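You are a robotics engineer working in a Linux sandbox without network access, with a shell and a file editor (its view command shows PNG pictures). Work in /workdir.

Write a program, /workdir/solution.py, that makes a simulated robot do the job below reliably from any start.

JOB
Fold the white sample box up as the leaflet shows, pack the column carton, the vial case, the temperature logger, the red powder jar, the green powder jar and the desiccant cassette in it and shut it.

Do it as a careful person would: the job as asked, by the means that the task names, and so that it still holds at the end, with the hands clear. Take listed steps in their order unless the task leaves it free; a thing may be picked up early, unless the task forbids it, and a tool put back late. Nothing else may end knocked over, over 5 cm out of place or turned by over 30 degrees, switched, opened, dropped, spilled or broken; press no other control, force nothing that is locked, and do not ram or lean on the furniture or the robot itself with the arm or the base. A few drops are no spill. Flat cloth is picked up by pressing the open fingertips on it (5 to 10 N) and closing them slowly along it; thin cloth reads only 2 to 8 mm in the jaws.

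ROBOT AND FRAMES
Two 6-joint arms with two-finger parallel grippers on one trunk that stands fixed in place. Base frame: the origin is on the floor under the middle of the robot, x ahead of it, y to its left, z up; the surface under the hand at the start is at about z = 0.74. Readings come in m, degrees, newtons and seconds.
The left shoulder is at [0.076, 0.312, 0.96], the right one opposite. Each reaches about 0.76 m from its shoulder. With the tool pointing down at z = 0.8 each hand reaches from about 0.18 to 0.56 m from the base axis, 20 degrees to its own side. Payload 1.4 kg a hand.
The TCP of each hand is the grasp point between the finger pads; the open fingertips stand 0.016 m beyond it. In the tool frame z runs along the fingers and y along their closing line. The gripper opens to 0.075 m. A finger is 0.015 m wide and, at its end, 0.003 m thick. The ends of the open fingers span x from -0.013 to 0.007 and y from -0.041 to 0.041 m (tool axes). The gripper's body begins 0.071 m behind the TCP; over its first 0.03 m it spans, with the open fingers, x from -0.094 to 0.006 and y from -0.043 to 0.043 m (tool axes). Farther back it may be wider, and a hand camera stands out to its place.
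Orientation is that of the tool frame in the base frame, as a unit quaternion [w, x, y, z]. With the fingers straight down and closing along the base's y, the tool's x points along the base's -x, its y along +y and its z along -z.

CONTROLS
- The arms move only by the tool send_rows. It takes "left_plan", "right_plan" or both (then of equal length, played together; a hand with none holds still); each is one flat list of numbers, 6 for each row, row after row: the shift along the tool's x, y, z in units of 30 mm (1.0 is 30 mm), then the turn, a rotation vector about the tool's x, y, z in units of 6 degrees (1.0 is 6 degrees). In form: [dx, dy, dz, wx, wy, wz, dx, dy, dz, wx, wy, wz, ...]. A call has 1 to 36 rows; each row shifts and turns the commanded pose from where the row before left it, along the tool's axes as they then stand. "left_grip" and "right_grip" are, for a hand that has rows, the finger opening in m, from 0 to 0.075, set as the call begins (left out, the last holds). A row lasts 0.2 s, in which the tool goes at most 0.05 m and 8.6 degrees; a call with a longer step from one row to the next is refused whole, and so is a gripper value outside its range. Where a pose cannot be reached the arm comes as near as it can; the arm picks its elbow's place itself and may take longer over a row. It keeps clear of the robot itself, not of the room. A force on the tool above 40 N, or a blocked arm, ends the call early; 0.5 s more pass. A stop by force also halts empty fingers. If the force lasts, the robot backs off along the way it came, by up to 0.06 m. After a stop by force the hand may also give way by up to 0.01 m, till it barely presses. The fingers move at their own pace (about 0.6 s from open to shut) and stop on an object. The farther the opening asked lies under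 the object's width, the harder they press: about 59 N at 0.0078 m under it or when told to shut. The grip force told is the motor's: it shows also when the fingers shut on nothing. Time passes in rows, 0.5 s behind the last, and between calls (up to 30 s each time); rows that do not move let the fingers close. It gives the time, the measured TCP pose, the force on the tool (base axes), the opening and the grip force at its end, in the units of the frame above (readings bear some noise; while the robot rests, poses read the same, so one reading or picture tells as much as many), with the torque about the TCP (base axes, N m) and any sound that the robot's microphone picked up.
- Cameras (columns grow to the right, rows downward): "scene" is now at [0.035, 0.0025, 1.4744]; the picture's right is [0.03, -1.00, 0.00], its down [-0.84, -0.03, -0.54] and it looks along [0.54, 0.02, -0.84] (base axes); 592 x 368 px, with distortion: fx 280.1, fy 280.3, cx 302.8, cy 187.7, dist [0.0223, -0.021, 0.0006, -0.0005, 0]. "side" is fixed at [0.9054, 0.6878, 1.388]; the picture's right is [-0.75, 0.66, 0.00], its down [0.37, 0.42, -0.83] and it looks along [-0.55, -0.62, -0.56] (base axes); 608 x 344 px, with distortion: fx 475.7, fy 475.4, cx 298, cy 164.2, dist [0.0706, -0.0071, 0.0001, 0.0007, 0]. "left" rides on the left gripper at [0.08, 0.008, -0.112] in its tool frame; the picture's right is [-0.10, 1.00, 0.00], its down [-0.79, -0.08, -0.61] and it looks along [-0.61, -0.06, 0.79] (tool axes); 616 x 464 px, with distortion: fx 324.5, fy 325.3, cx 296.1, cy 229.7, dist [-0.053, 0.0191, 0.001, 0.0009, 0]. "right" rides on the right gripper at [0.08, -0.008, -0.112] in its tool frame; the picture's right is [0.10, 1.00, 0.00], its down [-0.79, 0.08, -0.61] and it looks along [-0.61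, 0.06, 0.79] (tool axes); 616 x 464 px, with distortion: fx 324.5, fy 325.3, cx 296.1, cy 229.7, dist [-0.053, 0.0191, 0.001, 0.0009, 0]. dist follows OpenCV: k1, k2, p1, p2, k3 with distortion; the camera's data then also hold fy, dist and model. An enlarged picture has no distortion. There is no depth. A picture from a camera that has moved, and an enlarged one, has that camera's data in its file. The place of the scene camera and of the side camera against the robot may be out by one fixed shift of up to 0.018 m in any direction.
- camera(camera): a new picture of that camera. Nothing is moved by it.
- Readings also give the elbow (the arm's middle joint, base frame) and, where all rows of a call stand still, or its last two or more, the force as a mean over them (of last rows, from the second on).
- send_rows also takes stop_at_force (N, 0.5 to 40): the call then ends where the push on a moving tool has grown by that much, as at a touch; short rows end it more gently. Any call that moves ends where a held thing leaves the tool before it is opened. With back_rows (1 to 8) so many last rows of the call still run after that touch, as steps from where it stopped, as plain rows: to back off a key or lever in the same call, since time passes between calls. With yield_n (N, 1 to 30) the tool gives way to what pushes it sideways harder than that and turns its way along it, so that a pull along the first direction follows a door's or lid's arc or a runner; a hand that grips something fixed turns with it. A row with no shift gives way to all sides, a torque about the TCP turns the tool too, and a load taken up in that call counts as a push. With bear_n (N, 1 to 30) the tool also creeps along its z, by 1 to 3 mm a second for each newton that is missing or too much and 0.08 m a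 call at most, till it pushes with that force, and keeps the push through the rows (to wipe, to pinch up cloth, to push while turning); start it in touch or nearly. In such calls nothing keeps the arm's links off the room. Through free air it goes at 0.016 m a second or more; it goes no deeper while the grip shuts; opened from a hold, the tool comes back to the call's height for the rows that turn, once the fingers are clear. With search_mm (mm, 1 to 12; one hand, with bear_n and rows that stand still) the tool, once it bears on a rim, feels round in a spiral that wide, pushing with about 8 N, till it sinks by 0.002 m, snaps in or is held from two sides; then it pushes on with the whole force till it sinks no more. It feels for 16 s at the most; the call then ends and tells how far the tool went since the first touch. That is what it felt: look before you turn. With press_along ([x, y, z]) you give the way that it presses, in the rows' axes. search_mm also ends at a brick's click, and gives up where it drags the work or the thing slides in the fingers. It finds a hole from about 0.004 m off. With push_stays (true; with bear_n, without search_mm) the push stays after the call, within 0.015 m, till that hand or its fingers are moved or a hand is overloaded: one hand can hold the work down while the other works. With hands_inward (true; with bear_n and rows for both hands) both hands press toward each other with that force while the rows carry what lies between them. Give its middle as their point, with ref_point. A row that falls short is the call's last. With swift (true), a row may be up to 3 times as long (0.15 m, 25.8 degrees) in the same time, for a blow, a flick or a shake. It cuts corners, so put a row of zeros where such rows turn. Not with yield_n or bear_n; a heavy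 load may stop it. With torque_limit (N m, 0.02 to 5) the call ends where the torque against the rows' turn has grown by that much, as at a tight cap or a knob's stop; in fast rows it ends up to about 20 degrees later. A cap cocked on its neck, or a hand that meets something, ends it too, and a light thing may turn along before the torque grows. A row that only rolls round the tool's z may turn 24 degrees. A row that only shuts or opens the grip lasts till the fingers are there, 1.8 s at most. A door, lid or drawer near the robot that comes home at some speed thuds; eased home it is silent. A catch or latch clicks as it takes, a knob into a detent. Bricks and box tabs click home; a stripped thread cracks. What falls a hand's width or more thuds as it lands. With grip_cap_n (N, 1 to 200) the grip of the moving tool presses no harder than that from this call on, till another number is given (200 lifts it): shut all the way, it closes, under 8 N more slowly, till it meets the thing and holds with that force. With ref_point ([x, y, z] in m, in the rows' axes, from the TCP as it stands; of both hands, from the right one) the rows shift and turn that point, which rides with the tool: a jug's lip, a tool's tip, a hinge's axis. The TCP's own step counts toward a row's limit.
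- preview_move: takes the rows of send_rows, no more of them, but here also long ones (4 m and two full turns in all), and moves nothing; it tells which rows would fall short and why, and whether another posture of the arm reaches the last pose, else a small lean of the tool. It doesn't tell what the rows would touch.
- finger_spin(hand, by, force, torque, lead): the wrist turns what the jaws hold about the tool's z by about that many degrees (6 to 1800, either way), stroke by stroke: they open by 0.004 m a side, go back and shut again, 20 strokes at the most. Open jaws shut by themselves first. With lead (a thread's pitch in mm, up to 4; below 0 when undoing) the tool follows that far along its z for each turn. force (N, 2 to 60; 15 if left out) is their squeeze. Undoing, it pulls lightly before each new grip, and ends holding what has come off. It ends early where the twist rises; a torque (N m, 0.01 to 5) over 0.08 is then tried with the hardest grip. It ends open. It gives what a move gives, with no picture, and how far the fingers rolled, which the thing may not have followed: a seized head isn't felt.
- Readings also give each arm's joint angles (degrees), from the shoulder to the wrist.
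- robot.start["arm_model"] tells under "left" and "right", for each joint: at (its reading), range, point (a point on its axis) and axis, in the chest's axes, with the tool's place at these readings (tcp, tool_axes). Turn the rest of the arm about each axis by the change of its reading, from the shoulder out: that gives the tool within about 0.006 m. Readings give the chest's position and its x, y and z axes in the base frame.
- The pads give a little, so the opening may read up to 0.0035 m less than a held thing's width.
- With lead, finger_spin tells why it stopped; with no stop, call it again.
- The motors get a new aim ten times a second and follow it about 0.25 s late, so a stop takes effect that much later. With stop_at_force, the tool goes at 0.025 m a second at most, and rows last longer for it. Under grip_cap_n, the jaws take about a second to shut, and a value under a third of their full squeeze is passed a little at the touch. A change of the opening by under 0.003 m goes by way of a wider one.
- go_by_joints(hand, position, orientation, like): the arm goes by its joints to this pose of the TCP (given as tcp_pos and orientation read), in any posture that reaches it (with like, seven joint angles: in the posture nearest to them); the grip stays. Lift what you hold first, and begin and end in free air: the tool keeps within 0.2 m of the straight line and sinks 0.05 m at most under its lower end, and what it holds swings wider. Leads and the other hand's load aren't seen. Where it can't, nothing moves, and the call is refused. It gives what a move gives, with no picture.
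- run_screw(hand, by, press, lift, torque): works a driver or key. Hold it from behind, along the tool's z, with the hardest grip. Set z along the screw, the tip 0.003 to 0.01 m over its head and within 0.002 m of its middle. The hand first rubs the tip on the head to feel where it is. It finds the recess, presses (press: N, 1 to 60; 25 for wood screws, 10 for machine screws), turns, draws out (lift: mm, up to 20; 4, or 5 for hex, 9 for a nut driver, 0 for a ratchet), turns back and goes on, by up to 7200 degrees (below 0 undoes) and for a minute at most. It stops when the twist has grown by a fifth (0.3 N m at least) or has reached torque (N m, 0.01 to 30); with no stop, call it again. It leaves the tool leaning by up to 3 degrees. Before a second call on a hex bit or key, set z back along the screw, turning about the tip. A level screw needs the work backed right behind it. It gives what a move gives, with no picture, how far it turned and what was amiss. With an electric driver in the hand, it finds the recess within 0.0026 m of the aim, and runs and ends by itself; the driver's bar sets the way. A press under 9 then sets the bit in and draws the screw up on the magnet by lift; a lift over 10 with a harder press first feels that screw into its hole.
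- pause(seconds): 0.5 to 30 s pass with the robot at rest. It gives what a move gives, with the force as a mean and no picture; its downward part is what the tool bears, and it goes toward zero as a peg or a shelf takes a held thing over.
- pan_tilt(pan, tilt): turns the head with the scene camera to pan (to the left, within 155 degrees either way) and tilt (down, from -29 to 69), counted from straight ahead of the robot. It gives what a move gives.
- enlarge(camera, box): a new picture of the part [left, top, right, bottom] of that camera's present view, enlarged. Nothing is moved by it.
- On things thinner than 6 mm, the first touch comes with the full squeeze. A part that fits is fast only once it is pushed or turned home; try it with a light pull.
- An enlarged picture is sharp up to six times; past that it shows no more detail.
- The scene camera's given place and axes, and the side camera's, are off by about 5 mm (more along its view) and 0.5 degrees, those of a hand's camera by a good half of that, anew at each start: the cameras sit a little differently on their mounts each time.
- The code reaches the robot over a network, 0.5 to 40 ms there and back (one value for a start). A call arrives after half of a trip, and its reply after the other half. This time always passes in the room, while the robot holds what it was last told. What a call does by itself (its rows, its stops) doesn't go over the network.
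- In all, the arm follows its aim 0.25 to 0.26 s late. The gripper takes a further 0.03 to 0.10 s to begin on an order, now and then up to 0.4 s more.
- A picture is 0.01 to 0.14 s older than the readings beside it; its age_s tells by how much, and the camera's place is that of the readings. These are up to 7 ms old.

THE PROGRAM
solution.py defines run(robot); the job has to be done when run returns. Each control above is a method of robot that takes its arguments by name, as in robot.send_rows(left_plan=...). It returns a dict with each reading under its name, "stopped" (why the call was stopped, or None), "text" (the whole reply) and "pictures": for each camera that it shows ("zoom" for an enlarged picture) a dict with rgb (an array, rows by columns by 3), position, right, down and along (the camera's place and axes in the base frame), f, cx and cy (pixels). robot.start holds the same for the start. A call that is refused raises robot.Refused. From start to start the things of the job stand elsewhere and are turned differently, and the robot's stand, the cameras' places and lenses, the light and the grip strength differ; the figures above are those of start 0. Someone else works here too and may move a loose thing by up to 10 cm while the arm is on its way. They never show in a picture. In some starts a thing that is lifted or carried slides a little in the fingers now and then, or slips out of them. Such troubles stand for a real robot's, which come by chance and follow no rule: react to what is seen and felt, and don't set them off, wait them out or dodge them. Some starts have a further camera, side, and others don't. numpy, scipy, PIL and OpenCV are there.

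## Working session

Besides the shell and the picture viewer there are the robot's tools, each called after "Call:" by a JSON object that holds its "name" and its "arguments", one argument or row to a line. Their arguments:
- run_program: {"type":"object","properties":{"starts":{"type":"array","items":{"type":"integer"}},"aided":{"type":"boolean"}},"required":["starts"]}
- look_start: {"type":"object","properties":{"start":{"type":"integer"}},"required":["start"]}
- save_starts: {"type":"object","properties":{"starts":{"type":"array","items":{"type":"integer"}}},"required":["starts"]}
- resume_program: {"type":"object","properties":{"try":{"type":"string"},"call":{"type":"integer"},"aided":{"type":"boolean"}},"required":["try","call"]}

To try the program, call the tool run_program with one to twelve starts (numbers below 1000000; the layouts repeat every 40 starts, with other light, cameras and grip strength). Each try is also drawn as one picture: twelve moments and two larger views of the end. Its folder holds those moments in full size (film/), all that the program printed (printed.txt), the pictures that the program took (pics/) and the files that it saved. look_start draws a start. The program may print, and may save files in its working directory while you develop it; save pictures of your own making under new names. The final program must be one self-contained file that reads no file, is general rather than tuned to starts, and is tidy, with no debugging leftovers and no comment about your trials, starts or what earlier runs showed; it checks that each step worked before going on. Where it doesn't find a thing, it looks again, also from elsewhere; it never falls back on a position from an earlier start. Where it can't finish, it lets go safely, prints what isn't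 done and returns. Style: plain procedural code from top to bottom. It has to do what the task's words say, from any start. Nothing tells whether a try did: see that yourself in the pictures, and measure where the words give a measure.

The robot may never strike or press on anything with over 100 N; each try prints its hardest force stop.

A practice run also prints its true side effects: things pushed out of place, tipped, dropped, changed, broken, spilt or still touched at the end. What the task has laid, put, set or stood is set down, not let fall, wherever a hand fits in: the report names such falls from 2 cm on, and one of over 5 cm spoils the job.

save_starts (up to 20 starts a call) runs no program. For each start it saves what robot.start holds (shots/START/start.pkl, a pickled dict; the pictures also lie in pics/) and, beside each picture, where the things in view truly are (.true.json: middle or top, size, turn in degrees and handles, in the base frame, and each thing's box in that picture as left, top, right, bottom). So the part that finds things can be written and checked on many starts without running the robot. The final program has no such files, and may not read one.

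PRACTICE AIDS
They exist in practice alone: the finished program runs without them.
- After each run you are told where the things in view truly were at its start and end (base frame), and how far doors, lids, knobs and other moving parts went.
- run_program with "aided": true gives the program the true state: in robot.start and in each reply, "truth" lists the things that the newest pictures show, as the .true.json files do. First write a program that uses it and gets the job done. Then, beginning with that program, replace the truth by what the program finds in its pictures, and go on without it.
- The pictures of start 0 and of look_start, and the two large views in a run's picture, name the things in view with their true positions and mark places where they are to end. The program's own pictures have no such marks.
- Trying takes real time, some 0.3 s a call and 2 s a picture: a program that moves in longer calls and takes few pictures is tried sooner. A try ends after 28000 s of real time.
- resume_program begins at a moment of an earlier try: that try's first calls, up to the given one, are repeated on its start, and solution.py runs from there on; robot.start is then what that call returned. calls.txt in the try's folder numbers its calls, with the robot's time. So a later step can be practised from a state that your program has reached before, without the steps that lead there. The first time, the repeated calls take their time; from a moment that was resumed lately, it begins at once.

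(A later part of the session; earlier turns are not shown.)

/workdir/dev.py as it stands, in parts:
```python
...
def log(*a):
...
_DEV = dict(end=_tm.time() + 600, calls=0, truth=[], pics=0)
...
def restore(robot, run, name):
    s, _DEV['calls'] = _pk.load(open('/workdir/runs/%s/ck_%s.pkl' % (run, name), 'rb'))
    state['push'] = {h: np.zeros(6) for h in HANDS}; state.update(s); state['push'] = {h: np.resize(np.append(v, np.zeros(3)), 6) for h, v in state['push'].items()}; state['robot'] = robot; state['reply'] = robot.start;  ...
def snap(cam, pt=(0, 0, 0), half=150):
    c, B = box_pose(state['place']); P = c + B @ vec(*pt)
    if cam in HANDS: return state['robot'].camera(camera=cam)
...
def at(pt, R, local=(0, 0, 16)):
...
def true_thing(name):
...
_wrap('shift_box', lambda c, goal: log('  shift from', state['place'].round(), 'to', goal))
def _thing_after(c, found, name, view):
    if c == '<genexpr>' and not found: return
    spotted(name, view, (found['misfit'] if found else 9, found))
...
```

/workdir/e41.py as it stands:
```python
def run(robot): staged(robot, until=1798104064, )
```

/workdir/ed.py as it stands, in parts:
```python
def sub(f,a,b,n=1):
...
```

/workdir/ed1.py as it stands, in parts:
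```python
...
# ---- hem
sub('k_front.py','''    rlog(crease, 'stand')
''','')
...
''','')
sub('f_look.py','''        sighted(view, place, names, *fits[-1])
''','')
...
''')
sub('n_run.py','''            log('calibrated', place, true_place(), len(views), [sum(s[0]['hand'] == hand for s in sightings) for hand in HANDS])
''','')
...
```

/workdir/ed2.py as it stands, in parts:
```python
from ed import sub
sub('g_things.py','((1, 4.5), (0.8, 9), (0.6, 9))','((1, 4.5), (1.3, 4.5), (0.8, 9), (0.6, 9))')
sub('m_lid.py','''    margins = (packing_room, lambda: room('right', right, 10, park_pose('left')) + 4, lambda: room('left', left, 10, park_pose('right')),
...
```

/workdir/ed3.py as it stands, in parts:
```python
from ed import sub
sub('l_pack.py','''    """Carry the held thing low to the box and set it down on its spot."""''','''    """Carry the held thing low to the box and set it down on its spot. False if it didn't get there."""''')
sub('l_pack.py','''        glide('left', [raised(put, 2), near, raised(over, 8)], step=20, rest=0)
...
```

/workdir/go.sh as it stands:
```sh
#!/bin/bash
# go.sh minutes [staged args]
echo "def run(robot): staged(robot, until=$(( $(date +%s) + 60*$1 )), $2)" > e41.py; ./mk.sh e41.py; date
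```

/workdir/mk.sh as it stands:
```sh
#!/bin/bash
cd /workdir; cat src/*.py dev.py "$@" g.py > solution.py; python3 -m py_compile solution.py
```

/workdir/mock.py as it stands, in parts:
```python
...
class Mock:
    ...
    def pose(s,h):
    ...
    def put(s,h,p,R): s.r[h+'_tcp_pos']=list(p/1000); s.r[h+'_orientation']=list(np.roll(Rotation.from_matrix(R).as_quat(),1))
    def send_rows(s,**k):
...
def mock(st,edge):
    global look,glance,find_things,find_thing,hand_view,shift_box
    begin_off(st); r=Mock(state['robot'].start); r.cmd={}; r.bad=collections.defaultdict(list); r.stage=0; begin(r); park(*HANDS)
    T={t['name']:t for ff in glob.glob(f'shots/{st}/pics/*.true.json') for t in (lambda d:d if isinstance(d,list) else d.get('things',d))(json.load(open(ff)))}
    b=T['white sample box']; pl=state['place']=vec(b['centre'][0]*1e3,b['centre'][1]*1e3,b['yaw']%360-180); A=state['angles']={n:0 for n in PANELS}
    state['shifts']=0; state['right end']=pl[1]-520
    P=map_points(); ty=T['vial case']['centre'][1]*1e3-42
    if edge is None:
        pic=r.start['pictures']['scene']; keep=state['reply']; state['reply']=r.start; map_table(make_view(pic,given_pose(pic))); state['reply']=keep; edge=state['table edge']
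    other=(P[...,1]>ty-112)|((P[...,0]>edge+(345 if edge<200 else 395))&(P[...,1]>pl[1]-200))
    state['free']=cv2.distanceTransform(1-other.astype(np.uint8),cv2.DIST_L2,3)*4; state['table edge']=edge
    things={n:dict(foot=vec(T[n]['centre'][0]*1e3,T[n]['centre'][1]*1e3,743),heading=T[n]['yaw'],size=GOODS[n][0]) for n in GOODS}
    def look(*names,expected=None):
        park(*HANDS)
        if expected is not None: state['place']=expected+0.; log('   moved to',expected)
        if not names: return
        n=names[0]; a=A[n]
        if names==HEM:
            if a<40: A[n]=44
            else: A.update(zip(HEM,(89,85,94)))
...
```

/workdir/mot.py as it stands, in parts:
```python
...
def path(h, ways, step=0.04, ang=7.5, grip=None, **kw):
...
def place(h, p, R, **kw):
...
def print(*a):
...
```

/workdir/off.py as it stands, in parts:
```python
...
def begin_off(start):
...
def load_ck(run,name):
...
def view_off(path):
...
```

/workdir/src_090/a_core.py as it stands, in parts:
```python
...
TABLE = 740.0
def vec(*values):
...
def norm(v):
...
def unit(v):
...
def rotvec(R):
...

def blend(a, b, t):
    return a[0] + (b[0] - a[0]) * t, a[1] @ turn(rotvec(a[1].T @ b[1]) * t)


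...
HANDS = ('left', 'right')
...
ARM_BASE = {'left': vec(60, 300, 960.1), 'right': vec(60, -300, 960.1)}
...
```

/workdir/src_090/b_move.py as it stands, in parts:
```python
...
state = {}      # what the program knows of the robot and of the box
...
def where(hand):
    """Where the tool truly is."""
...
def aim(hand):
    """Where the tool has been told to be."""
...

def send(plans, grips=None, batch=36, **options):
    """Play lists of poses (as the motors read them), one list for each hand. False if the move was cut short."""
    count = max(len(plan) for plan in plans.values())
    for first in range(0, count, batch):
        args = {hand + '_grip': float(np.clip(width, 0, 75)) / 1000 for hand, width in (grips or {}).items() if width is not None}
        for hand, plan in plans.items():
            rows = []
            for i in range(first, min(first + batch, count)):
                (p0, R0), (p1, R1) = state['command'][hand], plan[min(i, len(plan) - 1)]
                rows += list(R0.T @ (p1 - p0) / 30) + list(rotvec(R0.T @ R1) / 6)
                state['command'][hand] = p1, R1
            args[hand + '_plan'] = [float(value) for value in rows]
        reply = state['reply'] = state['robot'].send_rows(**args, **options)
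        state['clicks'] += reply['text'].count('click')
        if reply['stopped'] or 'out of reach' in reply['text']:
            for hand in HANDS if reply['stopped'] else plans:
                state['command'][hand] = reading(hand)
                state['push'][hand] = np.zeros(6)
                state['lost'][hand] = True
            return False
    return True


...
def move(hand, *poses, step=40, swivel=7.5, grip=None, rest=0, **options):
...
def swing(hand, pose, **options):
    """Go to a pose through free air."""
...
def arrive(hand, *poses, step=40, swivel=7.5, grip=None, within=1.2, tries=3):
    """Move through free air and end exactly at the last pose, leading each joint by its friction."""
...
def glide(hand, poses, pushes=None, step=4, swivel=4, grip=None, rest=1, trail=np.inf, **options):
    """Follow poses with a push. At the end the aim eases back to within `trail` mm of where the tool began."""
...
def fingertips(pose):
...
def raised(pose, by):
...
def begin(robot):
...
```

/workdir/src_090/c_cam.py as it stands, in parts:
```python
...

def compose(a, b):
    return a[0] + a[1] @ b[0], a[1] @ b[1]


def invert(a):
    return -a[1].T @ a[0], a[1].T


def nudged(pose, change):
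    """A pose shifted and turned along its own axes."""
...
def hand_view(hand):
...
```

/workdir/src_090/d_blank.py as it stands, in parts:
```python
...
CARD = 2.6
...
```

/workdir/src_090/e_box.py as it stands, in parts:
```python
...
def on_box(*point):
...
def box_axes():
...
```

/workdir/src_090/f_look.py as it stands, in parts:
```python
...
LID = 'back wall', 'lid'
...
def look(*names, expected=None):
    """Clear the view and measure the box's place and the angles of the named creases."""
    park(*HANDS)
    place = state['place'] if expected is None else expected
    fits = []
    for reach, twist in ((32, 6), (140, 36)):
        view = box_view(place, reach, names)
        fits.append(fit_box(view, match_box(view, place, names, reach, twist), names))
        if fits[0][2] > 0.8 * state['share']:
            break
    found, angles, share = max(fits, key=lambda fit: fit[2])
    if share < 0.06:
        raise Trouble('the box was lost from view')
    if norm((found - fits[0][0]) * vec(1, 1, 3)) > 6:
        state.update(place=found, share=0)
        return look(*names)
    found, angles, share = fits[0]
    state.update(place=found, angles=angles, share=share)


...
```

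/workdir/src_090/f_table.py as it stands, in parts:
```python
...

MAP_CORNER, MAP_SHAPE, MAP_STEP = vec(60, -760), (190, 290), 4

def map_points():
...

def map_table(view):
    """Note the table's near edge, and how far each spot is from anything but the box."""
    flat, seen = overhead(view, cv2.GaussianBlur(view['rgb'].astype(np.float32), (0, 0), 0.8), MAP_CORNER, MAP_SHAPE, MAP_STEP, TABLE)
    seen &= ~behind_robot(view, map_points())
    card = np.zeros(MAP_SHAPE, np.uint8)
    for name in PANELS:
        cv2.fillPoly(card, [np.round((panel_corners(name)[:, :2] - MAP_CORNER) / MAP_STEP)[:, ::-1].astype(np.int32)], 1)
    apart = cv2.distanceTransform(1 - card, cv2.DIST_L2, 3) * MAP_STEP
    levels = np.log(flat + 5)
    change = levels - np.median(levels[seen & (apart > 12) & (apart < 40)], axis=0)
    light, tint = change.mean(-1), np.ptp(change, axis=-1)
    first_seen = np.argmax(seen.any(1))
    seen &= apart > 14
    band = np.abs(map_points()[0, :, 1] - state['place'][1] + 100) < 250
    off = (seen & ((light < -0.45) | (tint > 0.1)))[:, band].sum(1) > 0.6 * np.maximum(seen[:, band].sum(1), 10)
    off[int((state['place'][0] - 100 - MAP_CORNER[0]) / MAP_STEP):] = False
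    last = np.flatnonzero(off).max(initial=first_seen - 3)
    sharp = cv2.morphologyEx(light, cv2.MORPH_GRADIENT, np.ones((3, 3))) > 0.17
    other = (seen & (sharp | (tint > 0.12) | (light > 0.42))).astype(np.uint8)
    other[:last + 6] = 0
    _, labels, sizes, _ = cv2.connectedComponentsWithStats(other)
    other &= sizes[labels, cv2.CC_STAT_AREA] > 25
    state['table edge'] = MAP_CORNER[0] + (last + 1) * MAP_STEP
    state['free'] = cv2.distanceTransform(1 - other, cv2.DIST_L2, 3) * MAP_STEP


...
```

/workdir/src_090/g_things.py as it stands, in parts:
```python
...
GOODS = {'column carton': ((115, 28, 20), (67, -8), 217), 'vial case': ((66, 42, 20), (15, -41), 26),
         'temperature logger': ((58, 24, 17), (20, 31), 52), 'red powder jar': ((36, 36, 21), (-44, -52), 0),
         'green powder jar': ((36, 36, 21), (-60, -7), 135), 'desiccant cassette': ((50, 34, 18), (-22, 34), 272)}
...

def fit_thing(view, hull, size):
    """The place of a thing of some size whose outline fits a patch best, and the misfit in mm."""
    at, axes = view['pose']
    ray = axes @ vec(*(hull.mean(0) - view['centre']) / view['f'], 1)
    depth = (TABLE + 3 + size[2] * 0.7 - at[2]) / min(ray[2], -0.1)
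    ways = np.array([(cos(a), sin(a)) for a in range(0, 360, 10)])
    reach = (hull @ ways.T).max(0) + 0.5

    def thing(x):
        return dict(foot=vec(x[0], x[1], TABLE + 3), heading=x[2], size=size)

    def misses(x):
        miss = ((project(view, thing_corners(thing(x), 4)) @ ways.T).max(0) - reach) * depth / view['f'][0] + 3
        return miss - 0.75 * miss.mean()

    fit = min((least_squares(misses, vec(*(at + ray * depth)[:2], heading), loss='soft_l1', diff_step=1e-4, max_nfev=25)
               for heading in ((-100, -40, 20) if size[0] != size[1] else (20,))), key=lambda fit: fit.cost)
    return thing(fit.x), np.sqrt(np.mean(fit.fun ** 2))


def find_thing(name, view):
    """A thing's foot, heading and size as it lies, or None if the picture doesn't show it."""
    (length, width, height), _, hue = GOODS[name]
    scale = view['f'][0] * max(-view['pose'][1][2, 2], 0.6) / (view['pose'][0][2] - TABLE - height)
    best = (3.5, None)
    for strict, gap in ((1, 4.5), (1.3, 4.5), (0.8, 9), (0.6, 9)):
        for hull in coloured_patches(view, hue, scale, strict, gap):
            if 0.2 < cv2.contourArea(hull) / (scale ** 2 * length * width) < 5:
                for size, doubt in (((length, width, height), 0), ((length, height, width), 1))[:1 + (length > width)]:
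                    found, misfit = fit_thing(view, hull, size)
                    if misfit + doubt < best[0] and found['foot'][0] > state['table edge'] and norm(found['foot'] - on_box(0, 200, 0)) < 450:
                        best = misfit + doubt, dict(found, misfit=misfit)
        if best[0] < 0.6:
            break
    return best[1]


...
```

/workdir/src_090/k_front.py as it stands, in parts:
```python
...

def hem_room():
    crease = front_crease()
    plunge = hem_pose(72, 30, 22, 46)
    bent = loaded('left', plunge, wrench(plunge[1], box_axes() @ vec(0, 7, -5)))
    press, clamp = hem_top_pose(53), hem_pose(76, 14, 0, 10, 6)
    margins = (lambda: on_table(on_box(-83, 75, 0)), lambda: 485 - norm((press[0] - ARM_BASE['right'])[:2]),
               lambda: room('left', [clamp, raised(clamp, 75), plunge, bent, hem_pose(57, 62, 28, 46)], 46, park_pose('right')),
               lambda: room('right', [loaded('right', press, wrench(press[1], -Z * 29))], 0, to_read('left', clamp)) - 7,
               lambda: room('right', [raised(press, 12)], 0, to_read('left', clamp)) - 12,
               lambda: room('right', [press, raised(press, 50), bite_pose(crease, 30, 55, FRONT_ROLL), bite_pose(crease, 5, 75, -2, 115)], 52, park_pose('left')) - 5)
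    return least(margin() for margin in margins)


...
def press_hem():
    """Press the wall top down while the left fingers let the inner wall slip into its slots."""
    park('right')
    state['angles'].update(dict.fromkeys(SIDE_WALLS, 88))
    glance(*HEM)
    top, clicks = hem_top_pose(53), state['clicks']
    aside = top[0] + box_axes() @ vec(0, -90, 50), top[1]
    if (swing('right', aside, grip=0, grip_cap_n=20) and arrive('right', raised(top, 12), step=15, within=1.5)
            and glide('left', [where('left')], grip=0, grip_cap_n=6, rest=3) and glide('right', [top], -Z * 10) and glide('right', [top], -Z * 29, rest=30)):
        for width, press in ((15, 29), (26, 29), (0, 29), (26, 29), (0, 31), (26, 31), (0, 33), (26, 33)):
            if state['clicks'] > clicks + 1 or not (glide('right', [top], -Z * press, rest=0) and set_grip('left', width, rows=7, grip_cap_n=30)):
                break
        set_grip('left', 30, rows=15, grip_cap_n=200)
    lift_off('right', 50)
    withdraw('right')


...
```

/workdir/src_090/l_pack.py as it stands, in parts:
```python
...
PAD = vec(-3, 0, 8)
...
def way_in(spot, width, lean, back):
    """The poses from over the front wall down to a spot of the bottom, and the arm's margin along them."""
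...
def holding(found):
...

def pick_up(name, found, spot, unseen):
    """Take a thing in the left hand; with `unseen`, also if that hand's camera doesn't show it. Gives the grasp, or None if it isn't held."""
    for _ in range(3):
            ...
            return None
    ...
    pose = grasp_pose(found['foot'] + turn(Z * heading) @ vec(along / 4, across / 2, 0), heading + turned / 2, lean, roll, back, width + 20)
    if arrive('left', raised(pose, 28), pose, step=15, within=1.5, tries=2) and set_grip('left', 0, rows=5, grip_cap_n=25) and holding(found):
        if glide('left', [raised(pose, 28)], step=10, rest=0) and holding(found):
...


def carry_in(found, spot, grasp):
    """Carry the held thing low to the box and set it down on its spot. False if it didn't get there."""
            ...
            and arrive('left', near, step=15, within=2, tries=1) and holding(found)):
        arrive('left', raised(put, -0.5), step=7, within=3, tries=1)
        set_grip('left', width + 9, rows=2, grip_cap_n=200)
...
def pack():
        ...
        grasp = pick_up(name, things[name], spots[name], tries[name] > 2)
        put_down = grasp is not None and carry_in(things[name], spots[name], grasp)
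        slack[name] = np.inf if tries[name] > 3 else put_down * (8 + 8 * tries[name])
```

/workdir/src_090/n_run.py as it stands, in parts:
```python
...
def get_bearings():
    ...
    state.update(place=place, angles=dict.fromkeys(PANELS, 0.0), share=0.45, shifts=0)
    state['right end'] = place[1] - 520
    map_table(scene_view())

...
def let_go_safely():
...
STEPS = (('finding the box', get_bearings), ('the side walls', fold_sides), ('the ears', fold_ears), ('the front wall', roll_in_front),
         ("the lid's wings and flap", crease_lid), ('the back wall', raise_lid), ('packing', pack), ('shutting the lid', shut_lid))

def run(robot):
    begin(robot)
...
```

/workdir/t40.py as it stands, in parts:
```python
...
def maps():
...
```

```bash
cd /workdir && grep -n "swift\|batch=" src/*.py | head; python3 - <<'E'
from ed import sub
old = open('src/b_move.py').read()
a, b = old.index('def send(plans'), old.index("        state['clicks'] +=")
new = '''def cut_rows(plans):
    """Lists of poses, one for each hand, as rows of poses by hand; a step that is too long for a row is divided."""
    rows = [{hand: state['command'][hand] for hand in plans}]
    for i in range(max(len(plan) for plan in plans.values())):
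        last, poses = rows[-1], {hand: plan[min(i, len(plan) - 1)] for hand, plan in plans.items()}
        parts = 1 + int(max(max(norm(p - last[hand][0]) / 49.9, norm(rotvec(last[hand][1].T @ R)) / 8.58) for hand, (p, R) in poses.items()))
        rows += [{hand: blend(last[hand], poses[hand], k / parts) for hand in plans} for k in range(1, parts)] + [poses]
    return rows


def send(plans, grips=None, **options):
    """Play lists of poses (as the motors read them), one list for each hand. False if the move was cut short."""
    rows = cut_rows(plans)
    for first in range(0, len(rows) - 1, 36):
        batch = rows[first:first + 37]
        args = {hand + '_grip': float(np.clip(width, 0, 75)) / 1000 for hand, width in (grips or {}).items() if width is not None}
        for hand in plans:
            steps = [compose(invert(before[hand]), after[hand]) for before, after in zip(batch, batch[1:])]
            args[hand + '_plan'] = [float(value) for p, R in steps for value in (*p / 30, *rotvec(R) / 6)]
        reply = state['reply'] = state['robot'].send_rows(**args, **options)
        state['command'].update(batch[-1])
'''
open('src/b_move.py','w').write(old[:a]+new+old[b:])
comp = '''def compose(a, b):
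    return a[0] + a[1] @ b[0], a[1] @ b[1]


def invert(a):
    return -a[1].T @ a[0], a[1].T


'''
sub('c_cam.py', comp, '')
sub('a_core.py', 'def blend(a, b, t):', comp + 'def blend(a, b, t):')
# the table's right end
sub('f_table.py', "vec(60, -760), (190, 290), 4", "vec(60, -900), (190, 325), 4")
sub('f_table.py', '''    """Note the table's near edge, and how far each spot is from anything but the box."""''', '''    """Note the table's near edge, its right end at the room's wall, and how far each spot is from anything but the box."""''')
sub('f_table.py', '''    state['free'] = cv2''', '''    state['right end'] = table_end(levels[last + 5:last + 110], seen[last + 5:last + 110]) + 30
    state['free'] = cv2''')
sub('f_table.py', '''def map_table(view):''', '''def table_end(levels, seen):
    """The y of the nearest straight edge to the right of the blank."""
    both = seen[:, 3:] & seen[:, :-3]
    steps = np.ma.array(np.abs(levels[:, 3:] - levels[:, :-3]).max(-1), mask=~both)
    y = map_points()[0, 2:-1, 1]
    return y[(np.ma.median(steps, 0).filled(0) > 0.1) & (both.sum(0) > 8) & (y < state['place'][1] - 380)].max(initial=MAP_CORNER[1])


def map_table(view):''')
sub('n_run.py', "    state['right end'] = place[1] - 520\n", "")
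# the press on the hem
sub('k_front.py', '''def hem_room():''', '''def hem_press(top, press):
    """A press on the wall top. At a long reach it slants away from the shoulder, which would otherwise be overloaded."""
    out, along = top[0] - ARM_BASE['right'], box_axes() @ X
    reach, relief = norm(out[:2]) - 20, -out[2] * (unit(out[:2]) @ along[:2])
    slant = np.clip((press * reach - 13000) / relief, 0, 9)
    return along * slant - Z * min(press, (13000 + slant * relief) / reach)


def hem_room():''')
sub('k_front.py', "glide('right', [top], -Z * 29, rest=30)):", "glide('right', [top], hem_press(top, 29), rest=30)):")
sub('k_front.py', "glide('right', [top], -Z * press, rest=0)", "glide('right', [top], hem_press(top, press), rest=0)")
# looking after the lid has moved
sub('f_look.py', '''            break
    found, angles, share = max(fits''', '''            break
        if not names and 25 < state['angles']['back wall'] + state['angles']['lid'] < 140:
            return look(*LID, expected=expected)
    found, angles, share = max(fits''')
# a held thing
sub('g_things.py', "def fit_thing(view, hull, size):", "def fit_thing(view, hull, size, floor):")
sub('g_things.py', "(TABLE + 3 + size[2] * 0.7 - at[2])", "(floor + size[2] * 0.7 - at[2])")
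sub('g_things.py', "vec(x[0], x[1], TABLE + 3)", "vec(x[0], x[1], floor)")
sub('g_things.py', "def find_thing(name, view):", "def find_thing(name, view, floor=TABLE + 3):")
sub('g_things.py', "(view['pose'][0][2] - TABLE - height)", "(view['pose'][0][2] - floor - height)")
sub('g_things.py', "fit_thing(view, hull, size)\n", "fit_thing(view, hull, size, floor)\n")
sub('l_pack.py', '''def pick_up(name''', '''def between_walls(pose, width):
    """A grasp; if it is over the box, moved so that the open fingers come down between the walls."""
    x, y, _ = (fingertips(pose) - on_box(0, 0, 0)) @ box_axes()
    if abs(x) > 110 or not -115 < y < 90:
        return pose
    return pose[0] + box_axes() @ vec(np.clip(x, width / 2 - 82, 82 - width / 2) - x, np.clip(y, -55, 55) - y, 0), pose[1]


def pick_up(name''')
sub('l_pack.py', '''    if arrive('left', raised(pose, 28), pose, step=15''', '''    pose = between_walls(pose, width)
    if arrive('left', raised(pose, 28), pose, step=15''')
old = open('src/l_pack.py').read()
a, b = old.index('def carry_in('), old.index("        arrive('left', raised(put, -0.5)")
new = '''def held_at(name, put, back):
    """How far behind its middle a long thing is held, as the hand's camera shows it: it may have slid in the fingers."""
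    length = GOODS[name][0][0]
    p = where('left')[0]
    seen = length > 100 and find_thing(name, hand_view('left'), TABLE + CARD + p[2] - put[0][2])
    if not seen or seen['misfit'] > 2.5:
        return back
    now = (p + where('left')[1] @ PAD - seen['foot']) @ box_axes()[:, 1]
    return now if abs(now - back) > 7 and abs(now) < length / 2 else back


def carry_in(name, found, spot, grasp):
    """Carry the held thing low to the box and set it down on its spot. False if it didn't get there."""
    width = found['size'][1]
    (over, near, put), _ = way_in(spot, width, grasp[1], grasp[3])
    going = move('left', raised(aim('left'), 42), step=25) and swing('left', over, rest=2) and holding(found)
    if going and (back := held_at(name, put, grasp[3])) != grasp[3]:
        (over, near, put), _ = way_in(spot, width, grasp[1], back)
        going = move('left', over, step=15)
    if going and arrive('left', near, step=15, within=2, tries=1) and holding(found):
'''
open('src/l_pack.py','w').write(old[:a]+new+old[b:])
sub('l_pack.py', "carry_in(things[name], spots[name], grasp)", "carry_in(name, things[name], spots[name], grasp)")
s=open('dev.py').read()
s=s.replace("def _thing_after(c, found, name, view):","def _thing_after(c, found, name, view, *floor):\n    if floor: return log('  held #%d' % _DEV['calls'], found and '%.1f' % found['misfit'], found and (where('left')[0] + where('left')[1] @ PAD - found['foot']) @ box_axes(), true_thing(name) and (where('left')[0] + where('left')[1] @ PAD - true_thing(name)['foot']) @ box_axes())")
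open('dev.py','w').write(s)
E
cat > t43.py <<'E'
exec(open('t40.py').read().split("if __name__")[0])
out=[]
for st,(d,ck,sc) in sorted(maps().items()):
    begin_off(st); load_ck(d[5:],os.path.basename(ck)[3:-4]); v=view_off(sc); e0=state.get('table edge'); r0=state.get('right end')
    state['reply']=dict(state['robot'].start)
    for h in HANDS:
        p,R=state['command'][h]; state['reply'][h+'_tcp_pos']=list(p/1000); state['reply'][h+'_orientation']=list(np.roll(Rotation.from_matrix(R).as_quat(),1))
    map_table(v); out.append('%d: %.0f(%.0f) e%.0f/%.0f'%(st,state['right end']-30,r0,state['table edge'],e0))
print(' | '.join(out))
E
python3 t43.py; grep -n "MAP_\|find_thing\|carry_in" mock.py dev.py | cut -c1-160
```

```text
src/b_move.py:115:def send(plans, grips=None, batch=36, **options):
0: -744(-711) e300/300 | 1: -740(-694) e204/204 | 2: -792(-761) e188/188 | 3: -784(-761) e252/252 | 4: -744(-677) e300/300 | 5: -744(-686) e252/252 | 6: -792(-737) e300/300 | 7: -740(-696) e252/252 | 8: -632(-592) e252/252 | 9: -792(-724) e192/192 | 10: -796(-744) e252/252 | 11: -692(-644) e188/188 | 12: -632(-577) e200/200 | 13: -832(-779) e192/192 | 14: -692(-626) e252/252 | 15: -840(-801) e300/300 | 16: -740(-703) e192/192 | 17: -732(-696) e252/252 | 18: -692(-664) e252/252 | 19: -684(-627) e252/252 | 20: -792(-731) e348/348 | 21: -792(-749) e196/196 | 22: -792(-722) e252/252 | 23: -644(-613) e300/300 | 24: -792(-757) e252/252 | 25: -692(-645) e300/300 | 26: -792(-792) e300/300 | 27: -692(-626) e204/204 | 28: -644(-671) e204/204 | 29: -744(-704) e188/188 | 30: -840(-793) e200/200 | 31: -844(-803) e252/252
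mock.py:40:    global look,glance,find_things,find_thing,hand_view,shift_box
mock.py:64:    find_things=lambda: things
mock.py:65:    def find_thing(name,view):
dev.py:190:_wrap('find_thing', None, _thing_after)
dev.py:192:_wrap('carry_in', None, lambda c, r, *a: r or log('  NOT CARRIED #%d' % _DEV['calls']))
```

```bash
cd /workdir && python3 - <<'E'
from ed import sub
old=open('src/n_run.py').read()
a=old.index('def run(robot):')
open('src/n_run.py','w').write(old[:a]+'''def trouble_with(step):
    """Do a step. If it goes wrong, let go safely and give the reason."""
    try:
        step()
    except (Trouble, state['robot'].Refused) as trouble:
        let_go_safely()
        return str(trouble)
    return None


def run(robot):
    begin(robot)
    for index, (_, step) in enumerate(STEPS):
        trouble = trouble_with(step) and trouble_with(step)
        if trouble:
            print('Stopped: %s. Not done: %s.' % (trouble, ', '.join(name for name, _ in STEPS[index:])))
            return
    print('The box is folded, packed and shut.')
''')
s=open('dev.py').read()
s=s.replace("state.setdefault('clicks', 0)\n","state.setdefault('clicks', 0)\n    if state['free'].shape != MAP_SHAPE: state['free'] = np.pad(state['free'], ((0, 0), (35, 0)), 'edge')\n",1)
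open('dev.py','w').write(s)
s=open('mock.py').read()
s=s.replace("state['right end']=pl[1]-520","END=dict(enumerate([-744,-740,-792,-784,-744,-744,-792,-740,-632,-792,-796,-692,-632,-832,-692,-840,-740,-732,-692,-684,-792,-792,-792,-644,-792,-692,-792,-692,-644,-744,-840,-844]))")
s=s.replace("state['table edge']=edge\n","state['table edge']=edge; state['right end']=END[st]+30\n")
s=s.replace("def find_thing(name,view):","def find_thing(name,view,*floor):\n        if floor: return None")
open('mock.py','w').write(s)
E
sed -n 60,100p mock.py | cut -c1-220; nproc; ./go.sh 14 "ck=('090_start20','front303'), first=3, last=4"
```

```text
        elif n.endswith(' ear'): A[n]=85
        elif n in ('inner wall','lid flap'): A[n]=15 if a<13 else 30 if a<20 else 66
        else: A[n]=15 if a<13 else 28 if a<20 else 70 if a<45 else 90
    glance=lambda *a: None
    find_things=lambda: things
    def find_thing(name,view,*floor):
        if floor: return None
        if r.stage==8: return None
        f=things[name]; r.held=f['size'][1]; g=choose_grasp(f,vec(*GOODS[name][1])); P=grasp_pose(f['foot'],*g,f['size'][1]+20)
        notes.append('%s %d/%d/%d:%.0f,%.0f'%(name[:3],g[0],g[1],g[2],room('left',[P,raised(P,45)],f['size'][1]+25),way_in(vec(*GOODS[name][1]),f['size'][1],g[1],g[3])[1]))
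        things[name]=dict(f,foot=on_box(*GOODS[name][1],3),heading=state['place'][2]+90); return f
    notes=[]; globals()['box_view']=lambda *a: None
    hand_view=lambda h: None
    r.held=0; out=[]
    for i,(name,step) in list(enumerate(STEPS))[1:]:
        r.stage=i+1; t0,c0=r.t,time.time(); step(); out.append('%s%s'%(state['place'].round().astype(int).tolist(),'' if i not in (3,5) else '=%.0f'%(hem_room() if i==3 else lid_room())) if i in (1,3,4,5) else '')
    print(st,'edge',edge,'tray',round(ty),*out,'shifts',state['shifts']); print('     ',' '.join(n for n in notes if min(map(float,n.split(':')[1].split(',')))<9 or '/0:' not in n))
    for k,v in r.bad.items(): print('   beyond',k,min(v),len(v))
for st in eval(sys.argv[1]):
    try: mock(st,None)
    except Trouble as e: print(st,'TROUBLE',e,state['place'],state['table edge'])
2
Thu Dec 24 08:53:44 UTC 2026
```

```bash
cd /workdir && (timeout 500 python3 mock.py "[28,20,26,21,12,8,23,31,30,29,27,25,24,22]" > mock.out 2>&1 &) ; sleep 1; echo started
```

```text
started
```

Call:
{"name": "resume_program", "arguments": {
  "try": "090_start20",
  "call": 303,
  "aided": true
}}

```text
start 20: the program ran to its end; ended at 650 s after 0 calls; force stops 0; side effects: none; picture: runs/092_start20/film.png
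truly, at the start (base frame, m): white sample box middle [0.524, -0.209, 0.741], turned 161.0 degrees; column carton middle [0.499, 0.072, 0.754], turned -171.0 degrees; white sample box inside top [0.524, -0.211, 0.743], turned 161.0 degrees; vial case middle [0.534, 0.146, 0.754], turned 180.0 degrees; temperature logger middle [0.441, 0.137, 0.752], turned -94.0 degrees; red powder jar middle [0.535, 0.218, 0.754], turned -174.0 degrees; green powder jar middle [0.436, 0.209, 0.754], turned -174.0 degrees; desiccant cassette middle [0.48, 0.271, 0.753], turned -179.0 degrees; steel sample tray middle [0.49, 0.172, 0.746], turned -174.0 degrees; white sample box right side middle [0.406, -0.168, 0.741], turned to 0.0 degrees (shut 90.0, open 0.0); white sample box right front ear middle [0.443, -0.062, 0.741], turned to -0.0 degrees (shut 90.0, open 0.0); white sample box right back ear middle [0.37, -0.272, 0.741], turned to 0.0 degrees (shut 90.0, open 0.0); white sample box front wall middle [0.561, -0.104, 0.741], turned to -0.0 degrees (shut 90.0, open 0.0); white sample box right lid wing middle [0.343, -0.378, 0.741], turned to 0.0 degrees (shut 90.0, open 0.0); white sample box back wall middle [0.488, -0.314, 0.741], turned to -0.0 degrees (shut 90.0, open 0.0); white sample box wall top middle [0.57, -0.078, 0.741], turned to -0.0 degrees (shut 90.0, open 0.0)
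truly, at the end (base frame, m): white sample box middle [0.411, -0.302, 0.741], turned -179.0 degrees; column carton middle [0.499, 0.072, 0.754], turned -171.0 degrees; white sample box inside top [0.411, -0.303, 0.743], turned -179.0 degrees; vial case middle [0.534, 0.146, 0.754], turned 180.0 degrees; temperature logger middle [0.441, 0.137, 0.752], turned -94.0 degrees; red powder jar middle [0.535, 0.218, 0.754], turned -174.0 degrees; green powder jar middle [0.436, 0.209, 0.754], turned -174.0 degrees; desiccant cassette middle [0.48, 0.271, 0.753], turned -179.0 degrees; white sample box right back ear middle [0.334, -0.388, 0.768], turned to 85.5 degrees (shut 90.0, open 0.0); white sample box right side middle [0.307, -0.302, 0.766], turned to 84.0 degrees (shut 90.0, open 0.0); white sample box right lid wing middle [0.297, -0.522, 0.742], turned to 0.0 degrees (shut 90.0, open 0.0); white sample box back wall middle [0.412, -0.412, 0.741], turned to -0.0 degrees (shut 90.0, open 0.0); white sample box left back ear middle [0.488, -0.386, 0.768], turned to 85.5 degrees (shut 90.0, open 0.0); white sample box inner wall middle [0.41, -0.195, 0.803], turned to 73.9 degrees (shut 90.0, open 0.0); white sample box right front ear middle [0.335, -0.217, 0.768], turned to 86.0 degrees (shut 90.0, open 0.0); white sample box lid middle [0.412, -0.518, 0.741], turned to 0.0 degrees (shut 90.0, open 0.0)
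truly, parts that move: white sample box right side turns from 90 (shut) to 0 (open) degrees: 0 at the start, -0.1 to 146.5 on the way, 84 at the end; white sample box right front ear turns from 90 (shut) to 0 (open) degrees: -0 at the start, -27.9 to 147.6 on the way, 86 at the end; white sample box right back ear turns from 90 (shut) to 0 (open) degrees: 0 at the start, -27.9 to 147.6 on the way, 85.5 at the end; white sample box front wall turns from 90 (shut) to 0 (open) degrees: -0 at the start, -0.2 to 90.1 on the way, 51 at the end; white sample box right lid wing turns from 90 (shut) to 0 (open) degrees: 0 at the start, 0 to 0 on the way, 0 at the end; white sample box back wall turns from 90 (shut) to 0 (open) degrees: -0 at the start, -0.3 to 0.5 on the way, -0 at the end; white sample box wall top turns from 90 (shut) to 0 (open) degrees: -0 at the start, -0 to 12.7 on the way, 3 at the end; white sample box lid turns from 90 (shut) to 0 (open) degrees: -0 at the start, -0.2 to 0.2 on the way, 0 at the end
```

```bash
cd /workdir; cat mock.out | cut -c1-200; cut -c1-150 runs/091*/log.txt | head -70
```

```text
28 edge 216.0 tray 259 [370, -151, -27]  [368, -200, -8]=13 [404, -172, -8] [404, -88, 0]=18   shifts 5
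      
20 edge 360.0 tray 104 [416, -256, 0]  [440, -200, 0]=-15 [416, -144, 8] [428, -116, 0]=13   shifts 11
      
   beyond (4, 'right', 'swing', 'move') -8 4
   beyond (4, 'right', 'press_hem', 'arrive') -6 15
   beyond (4, 'right', 'press_hem', 'glide') -4 6
26 edge 288.0 tray 95 [380, -228, 8]  [368, -200, -8]=13 [344, -200, 24] [368, -116, 0]=18   shifts 5
      col -88/18/12:13,26
21 edge 192.0 tray 111 [380, -200, -3]  [380, -200, -3]=2 [380, -200, -3] [380, -144, -8]=17   shifts 2
      des -102/26/0:-0,46
12 edge 204.0 tray 264 [387, -58, -33]  [368, -200, -8]=13 [404, -172, -8] [404, -88, 0]=18   shifts 5
      
8 edge 260.0 tray 252 [404, -200, 21]  [368, -200, -8]=13 [380, -172, 8] [380, -88, 8]=17   shifts 4
      
23 edge 300.0 tray 245 [392, -228, -24]  [380, -200, -16]=12 [368, -116, 8] [368, -116, 8]=11   shifts 6
      col -87/18/6:29,17
31 edge 256.0 tray 30 [380, -284, 0]  [368, -228, -8]=8 [344, -228, 16] [320, -172, 0]=7   shifts 4
      col -86/26/12:21,24
30 edge 192.0 tray 44 [408, -273, -6]  [356, -228, -16]=12 [404, -172, -8] [356, -172, -8]=11   shifts 4
      
29 edge 192.0 tray 148 [380, -172, 1]  [368, -172, -8]=12 [404, -172, -8] [392, -144, -8]=16   shifts 5
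      des -99/26/0:2,44
27 edge 216.0 tray 226 [380, -172, -8]  [380, -172, -8]=7 [404, -172, -8] [392, -144, -8]=16   shifts 4
      
25 edge 296.0 tray 195 [404, -228, -24]  [380, -200, -16]=12 [356, -88, 8] [356, -88, 8]=18   shifts 6
      
24 edge 244.0 tray 105 [380, -228, 0]  [380, -228, 0]=2 [368, -228, 8] [380, -144, -8]=17   shifts 3
      
22 edge 244.0 tray 112 [425, -201, -7]  [368, -200, -8]=13 [368, -200, 8] [380, -144, -8]=17   shifts 4
      cut: 'runs/091*/log.txt': No such file or directory
```

```bash
cd /workdir && ls runs | tail -3; ./go.sh 9 "ck=('090_start20','front303'), first=3, last=4"
```

```text
090_start30
090_start31
092_start20
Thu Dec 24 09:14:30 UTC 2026
```

Call:
{"name": "resume_program", "arguments": {
  "try": "090_start20",
  "call": 303,
  "aided": true
}}

```text
start 20: the program ran to its end; ended at 761 s after 53 calls; force stops 0; side effects: none; picture: runs/093_start20/film.png
truly, at the start (base frame, m): white sample box middle [0.524, -0.209, 0.741], turned 161.0 degrees; column carton middle [0.499, 0.072, 0.754], turned -171.0 degrees; white sample box inside top [0.524, -0.211, 0.743], turned 161.0 degrees; vial case middle [0.534, 0.146, 0.754], turned 180.0 degrees; temperature logger middle [0.441, 0.137, 0.752], turned -94.0 degrees; red powder jar middle [0.535, 0.218, 0.754], turned -174.0 degrees; green powder jar middle [0.436, 0.209, 0.754], turned -174.0 degrees; desiccant cassette middle [0.48, 0.271, 0.753], turned -179.0 degrees; steel sample tray middle [0.49, 0.172, 0.746], turned -174.0 degrees; white sample box right side middle [0.406, -0.168, 0.741], turned to 0.0 degrees (shut 90.0, open 0.0); white sample box right front ear middle [0.443, -0.062, 0.741], turned to -0.0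 degrees (shut 90.0, open 0.0); white sample box right back ear middle [0.37, -0.272, 0.741], turned to 0.0 degrees (shut 90.0, open 0.0); white sample box front wall middle [0.561, -0.104, 0.741], turned to -0.0 degrees (shut 90.0, open 0.0); white sample box right lid wing middle [0.343, -0.378, 0.741], turned to 0.0 degrees (shut 90.0, open 0.0); white sample box back wall middle [0.488, -0.314, 0.741], turned to -0.0 degrees (shut 90.0, open 0.0); white sample box wall top middle [0.57, -0.078, 0.741], turned to -0.0 degrees (shut 90.0, open 0.0)
truly, at the end (base frame, m): white sample box middle [0.425, -0.169, 0.742], turned 173.0 degrees; column carton middle [0.499, 0.072, 0.754], turned -171.0 degrees; white sample box inside top [0.425, -0.171, 0.743], turned 173.0 degrees; vial case middle [0.534, 0.146, 0.754], turned 180.0 degrees; temperature logger middle [0.441, 0.137, 0.752], turned -94.0 degrees; red powder jar middle [0.535, 0.218, 0.754], turned -174.0 degrees; green powder jar middle [0.436, 0.209, 0.754], turned -174.0 degrees; desiccant cassette middle [0.48, 0.271, 0.753], turned -179.0 degrees; white sample box lid middle [0.398, -0.384, 0.741], turned to 0.0 degrees (shut 90.0, open 0.0); white sample box right lid wing middle [0.283, -0.373, 0.741], turned to 0.0 degrees (shut 90.0, open 0.0); white sample box right back ear middle [0.34, -0.245, 0.766], turned to 85.2 degrees (shut 90.0, open 0.0); white sample box lid flap middle [0.386, -0.484, 0.742], turned to 0.0 degrees (shut 90.0, open 0.0); white sample box back wall middle [0.411, -0.279, 0.742], turned to -0.0 degrees (shut 90.0, open 0.0); white sample box left back ear middle [0.489, -0.263, 0.766], turned to 85.2 degrees (shut 90.0, open 0.0); white sample box left lid wing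 middle [0.513, -0.401, 0.742], turned to 0.3 degrees (shut 90.0, open 0.0); white sample box right side middle [0.324, -0.157, 0.766], turned to 89.3 degrees (shut 90.0, open 0.0)
truly, parts that move: white sample box right side turns from 90 (shut) to 0 (open) degrees: 0 at the start, 0 to 89.3 on the way, 89.3 at the end; white sample box right front ear turns from 90 (shut) to 0 (open) degrees: -0 at the start, -0 to 134.4 on the way, 89.6 at the end; white sample box right back ear turns from 90 (shut) to 0 (open) degrees: 0 at the start, 0 to 85.5 on the way, 85.2 at the end; white sample box front wall turns from 90 (shut) to 0 (open) degrees: -0 at the start, -0 to 94.9 on the way, 89.4 at the end; white sample box right lid wing turns from 90 (shut) to 0 (open) degrees: 0 at the start, 0 to 0 on the way, 0 at the end; white sample box back wall turns from 90 (shut) to 0 (open) degrees: -0 at the start, -2.7 to -0 on the way, -0 at the end; white sample box wall top turns from 90 (shut) to 0 (open) degrees: -0 at the start, -0 to 90.2 on the way, 88.8 at the end; white sample box left back ear turns from 90 (shut) to 0 (open) degrees: 85.5 at the start, 85.2 to 85.5 on the way, 85.2 at the end
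DONE
```

```bash
cd /workdir; cut -c1-150 $(ls -d runs/09* | tail -1)/log.txt | head -70
```

```text
CHECKPOINT front303 t 649.8
  shift from [ 409. -304.    0.] to [ 416. -172.   -8.]
  look #312 t671  () [ 422. -176.   -8.] 0.33 
     roll d41 o54 r15 f23 g0 F=85 b1
     roll d41 o54 r31 f26 g0 F=95 b1
#320 stand 86 True d41.8 o54.4 r30.7 g0 F=95 T=7 I=74 nS=81 fS=78 nFE=132 fFE=121 [1. 1. 0.]
  glance #321 [ 421. -177.   -8.] [2. 2. 0.]
#323 upright True d40.4 o59.8 r31.5 g0 F=89 T=4 I=74 nS=81 fS=78 nFE=90 fFE=89 [2. 2. 0.]
#326 goal 78,52 at -85,62,59 roll27 F [ 1. -1. -3.] o46 g0 F=90 T=5 I=87 nS=81 fS=78 nFE=90 fFE=90 [2. 2. 0.]
#327 goal 78,43 at -85,61,55 roll27 F [ 1. -2. -8.] o46 g0 F=91 T=6 I=92 nS=81 fS=79 nFE=92 fFE=91 [2. 2. 0.]
#328 goal 81,34 at -84,64,50 roll28 F [  2.  -1. -13.] o46 g2 F=91 T=8 I=100 nS=81 fS=80 nFE=91 fFE=91 [2. 2. 0.]
#329 goal 86,26 at -84,64,48 roll29 F [  2.   1. -12.] o47 g3 F=90 T=9 I=105 nS=82 fS=82 nFE=91 fFE=91 [2. 2. 0.]
#330 goal 94,22 at -83,66,46 roll25 F [  2.   3. -13.] o47 g4 F=90 T=10 I=110 nS=82 fS=82 nFE=90 fFE=90 [2. 2. 0.]
#331 goal 87,24 at -84,68,44 roll19 F [  2.   3. -15.] o28 g3 F=90 T=12 I=113 nS=83 fS=83 nFE=90 fFE=90 [ 2.  2. -1.]
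#332 goal 83,25 at -84,71,42 roll14 F [  2.  -0. -14.] o18 g50 F=90 T=18 I=120 nS=84 fS=84 nFE=90 fFE=90 [ 2.  2. -1.]
#334 goal 84,34 at -73,81,29 roll3 F [-1.  0. -3.] o8 g50 F=91 T=58 I=122 nS=88 fS=88 nFE=90 [14.  2.  0.]
#335 goal 85,32 at -83,80,27 roll1 F [-0.  0. -1.] o22 g2 F=89 T=42 I=112 nS=88 fS=88 nFE=90 fFE=90 [ 7. 16.  0.]
#336 goal 85,14 at -89,85,5 roll-0 F [ 0. -0. -7.] o22 g1 F=90 T=43 I=118 nS=88 fS=88 nFE=90 [ 6. 21.  0.]
#337 goal 84,15 at -89,87,5 roll-2 F [ 1. -1. -4.] o9 g50 F=91 T=57 I=122 nS=88 fS=88 nFE=90 fFE=90 [ 5. 11.  0.]
  glance #339 [ 422. -168.   -8.] [4. 1. 0.]
#346 press [83. 82. 55.] f10 F=90 T=60 I=120
#347 press [80. 77. 51.] f31 F=90 T=72 I=108
#348 press [81. 78. 53.] f29 F=90 T=73 I=107
  #349 TEXT ['heard: click, click']
  look #356 t761 F=90 T=85 I=94 () [ 424. -171.   -7.] 0.36 
CHECKPOINT s4_356 t 760.8
   real 257 cpu 7
```

```bash
cd /workdir && cat src/*.py > solution.py && python -c "import ast;ast.parse(open('solution.py').read())" && wc solution.py && cat go.sh mk.sh && cat src/n_run.py
```

```text
  2151  14299 105128 solution.py
#!/bin/bash
# go.sh minutes [staged args]
echo "def run(robot): staged(robot, until=$(( $(date +%s) + 60*$1 )), $2)" > e41.py; ./mk.sh e41.py; date
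#!/bin/bash
cd /workdir; cat src/*.py dev.py "$@" g.py > solution.py; python3 -m py_compile solution.py


# ---------------------------------------------------------------- the job

def measure_blank(guess):
    """Find the flat blank in an enlarged picture of the scene camera."""
    view = scene_view(blank_corners(guess))
    place, share = match_blank(view, guess, (36, 36), guess[2] + np.arange(-8, 9, 2), 3)
    return view, place, share


def get_bearings():
    """Find the blank, use its outline to learn the errors of the arms and the cameras, and map the table round it."""
    park(*HANDS)
    for _ in range(3):
        _, before, _ = measure_blank(find_blank())
        views = survey(before)
        view, after, share = measure_blank(before)
        if share > 0.3 and norm((after - before) * vec(1, 1, 2)) < 7:
            place, sightings = calibrate(views, before)
            if all(sum(found[0]['hand'] == hand for found in sightings) >= 3 for hand in HANDS):
                break
    else:
        raise Trouble('the flat box could not be measured')
    seen, _, _ = sight_blank(view, after)
    state['scene_error'] = difference(view['given'], compose(box_pose(place), seen))
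    state.update(place=place, angles=dict.fromkeys(PANELS, 0.0), share=0.45, shifts=0)
    map_table(scene_view())


def fold_sides():
    for side in SIDES:
        crease_flap(side + ' wall', 86.5, 83.5, 79)


def crease_lid():
    for side in SIDES:
        crease_flap(side + ' wing', 93, 89.5, 87)
    crease_flap('lid flap', 66, 60, 55)


def let_go_safely():
    if 8 < opening('left') < 60 and state['reply']['left_grip_force'] > 5:
        set_down()
    for hand in HANDS:
        if where(hand)[0][2] < TABLE + 110:
            lift_off(hand, 80, grip=min(opening(hand) + 25, 75), grip_cap_n=200)
    park(*HANDS)


STEPS = (('finding the box', get_bearings), ('the side walls', fold_sides), ('the ears', fold_ears), ('the front wall', roll_in_front),
         ("the lid's wings and flap", crease_lid), ('the back wall', raise_lid), ('packing', pack), ('shutting the lid', shut_lid))


def trouble_with(step):
    """Do a step. If it goes wrong, let go safely and give the reason."""
    try:
        step()
    except (Trouble, state['robot'].Refused) as trouble:
        let_go_safely()
        return str(trouble)
    return None


def run(robot):
    begin(robot)
    for index, (_, step) in enumerate(STEPS):
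        trouble = trouble_with(step) and trouble_with(step)
        if trouble:
            print('Stopped: %s. Not done: %s.' % (trouble, ', '.join(name for name, _ in STEPS[index:])))
            return
    print('The box is folded, packed and shut.')
```

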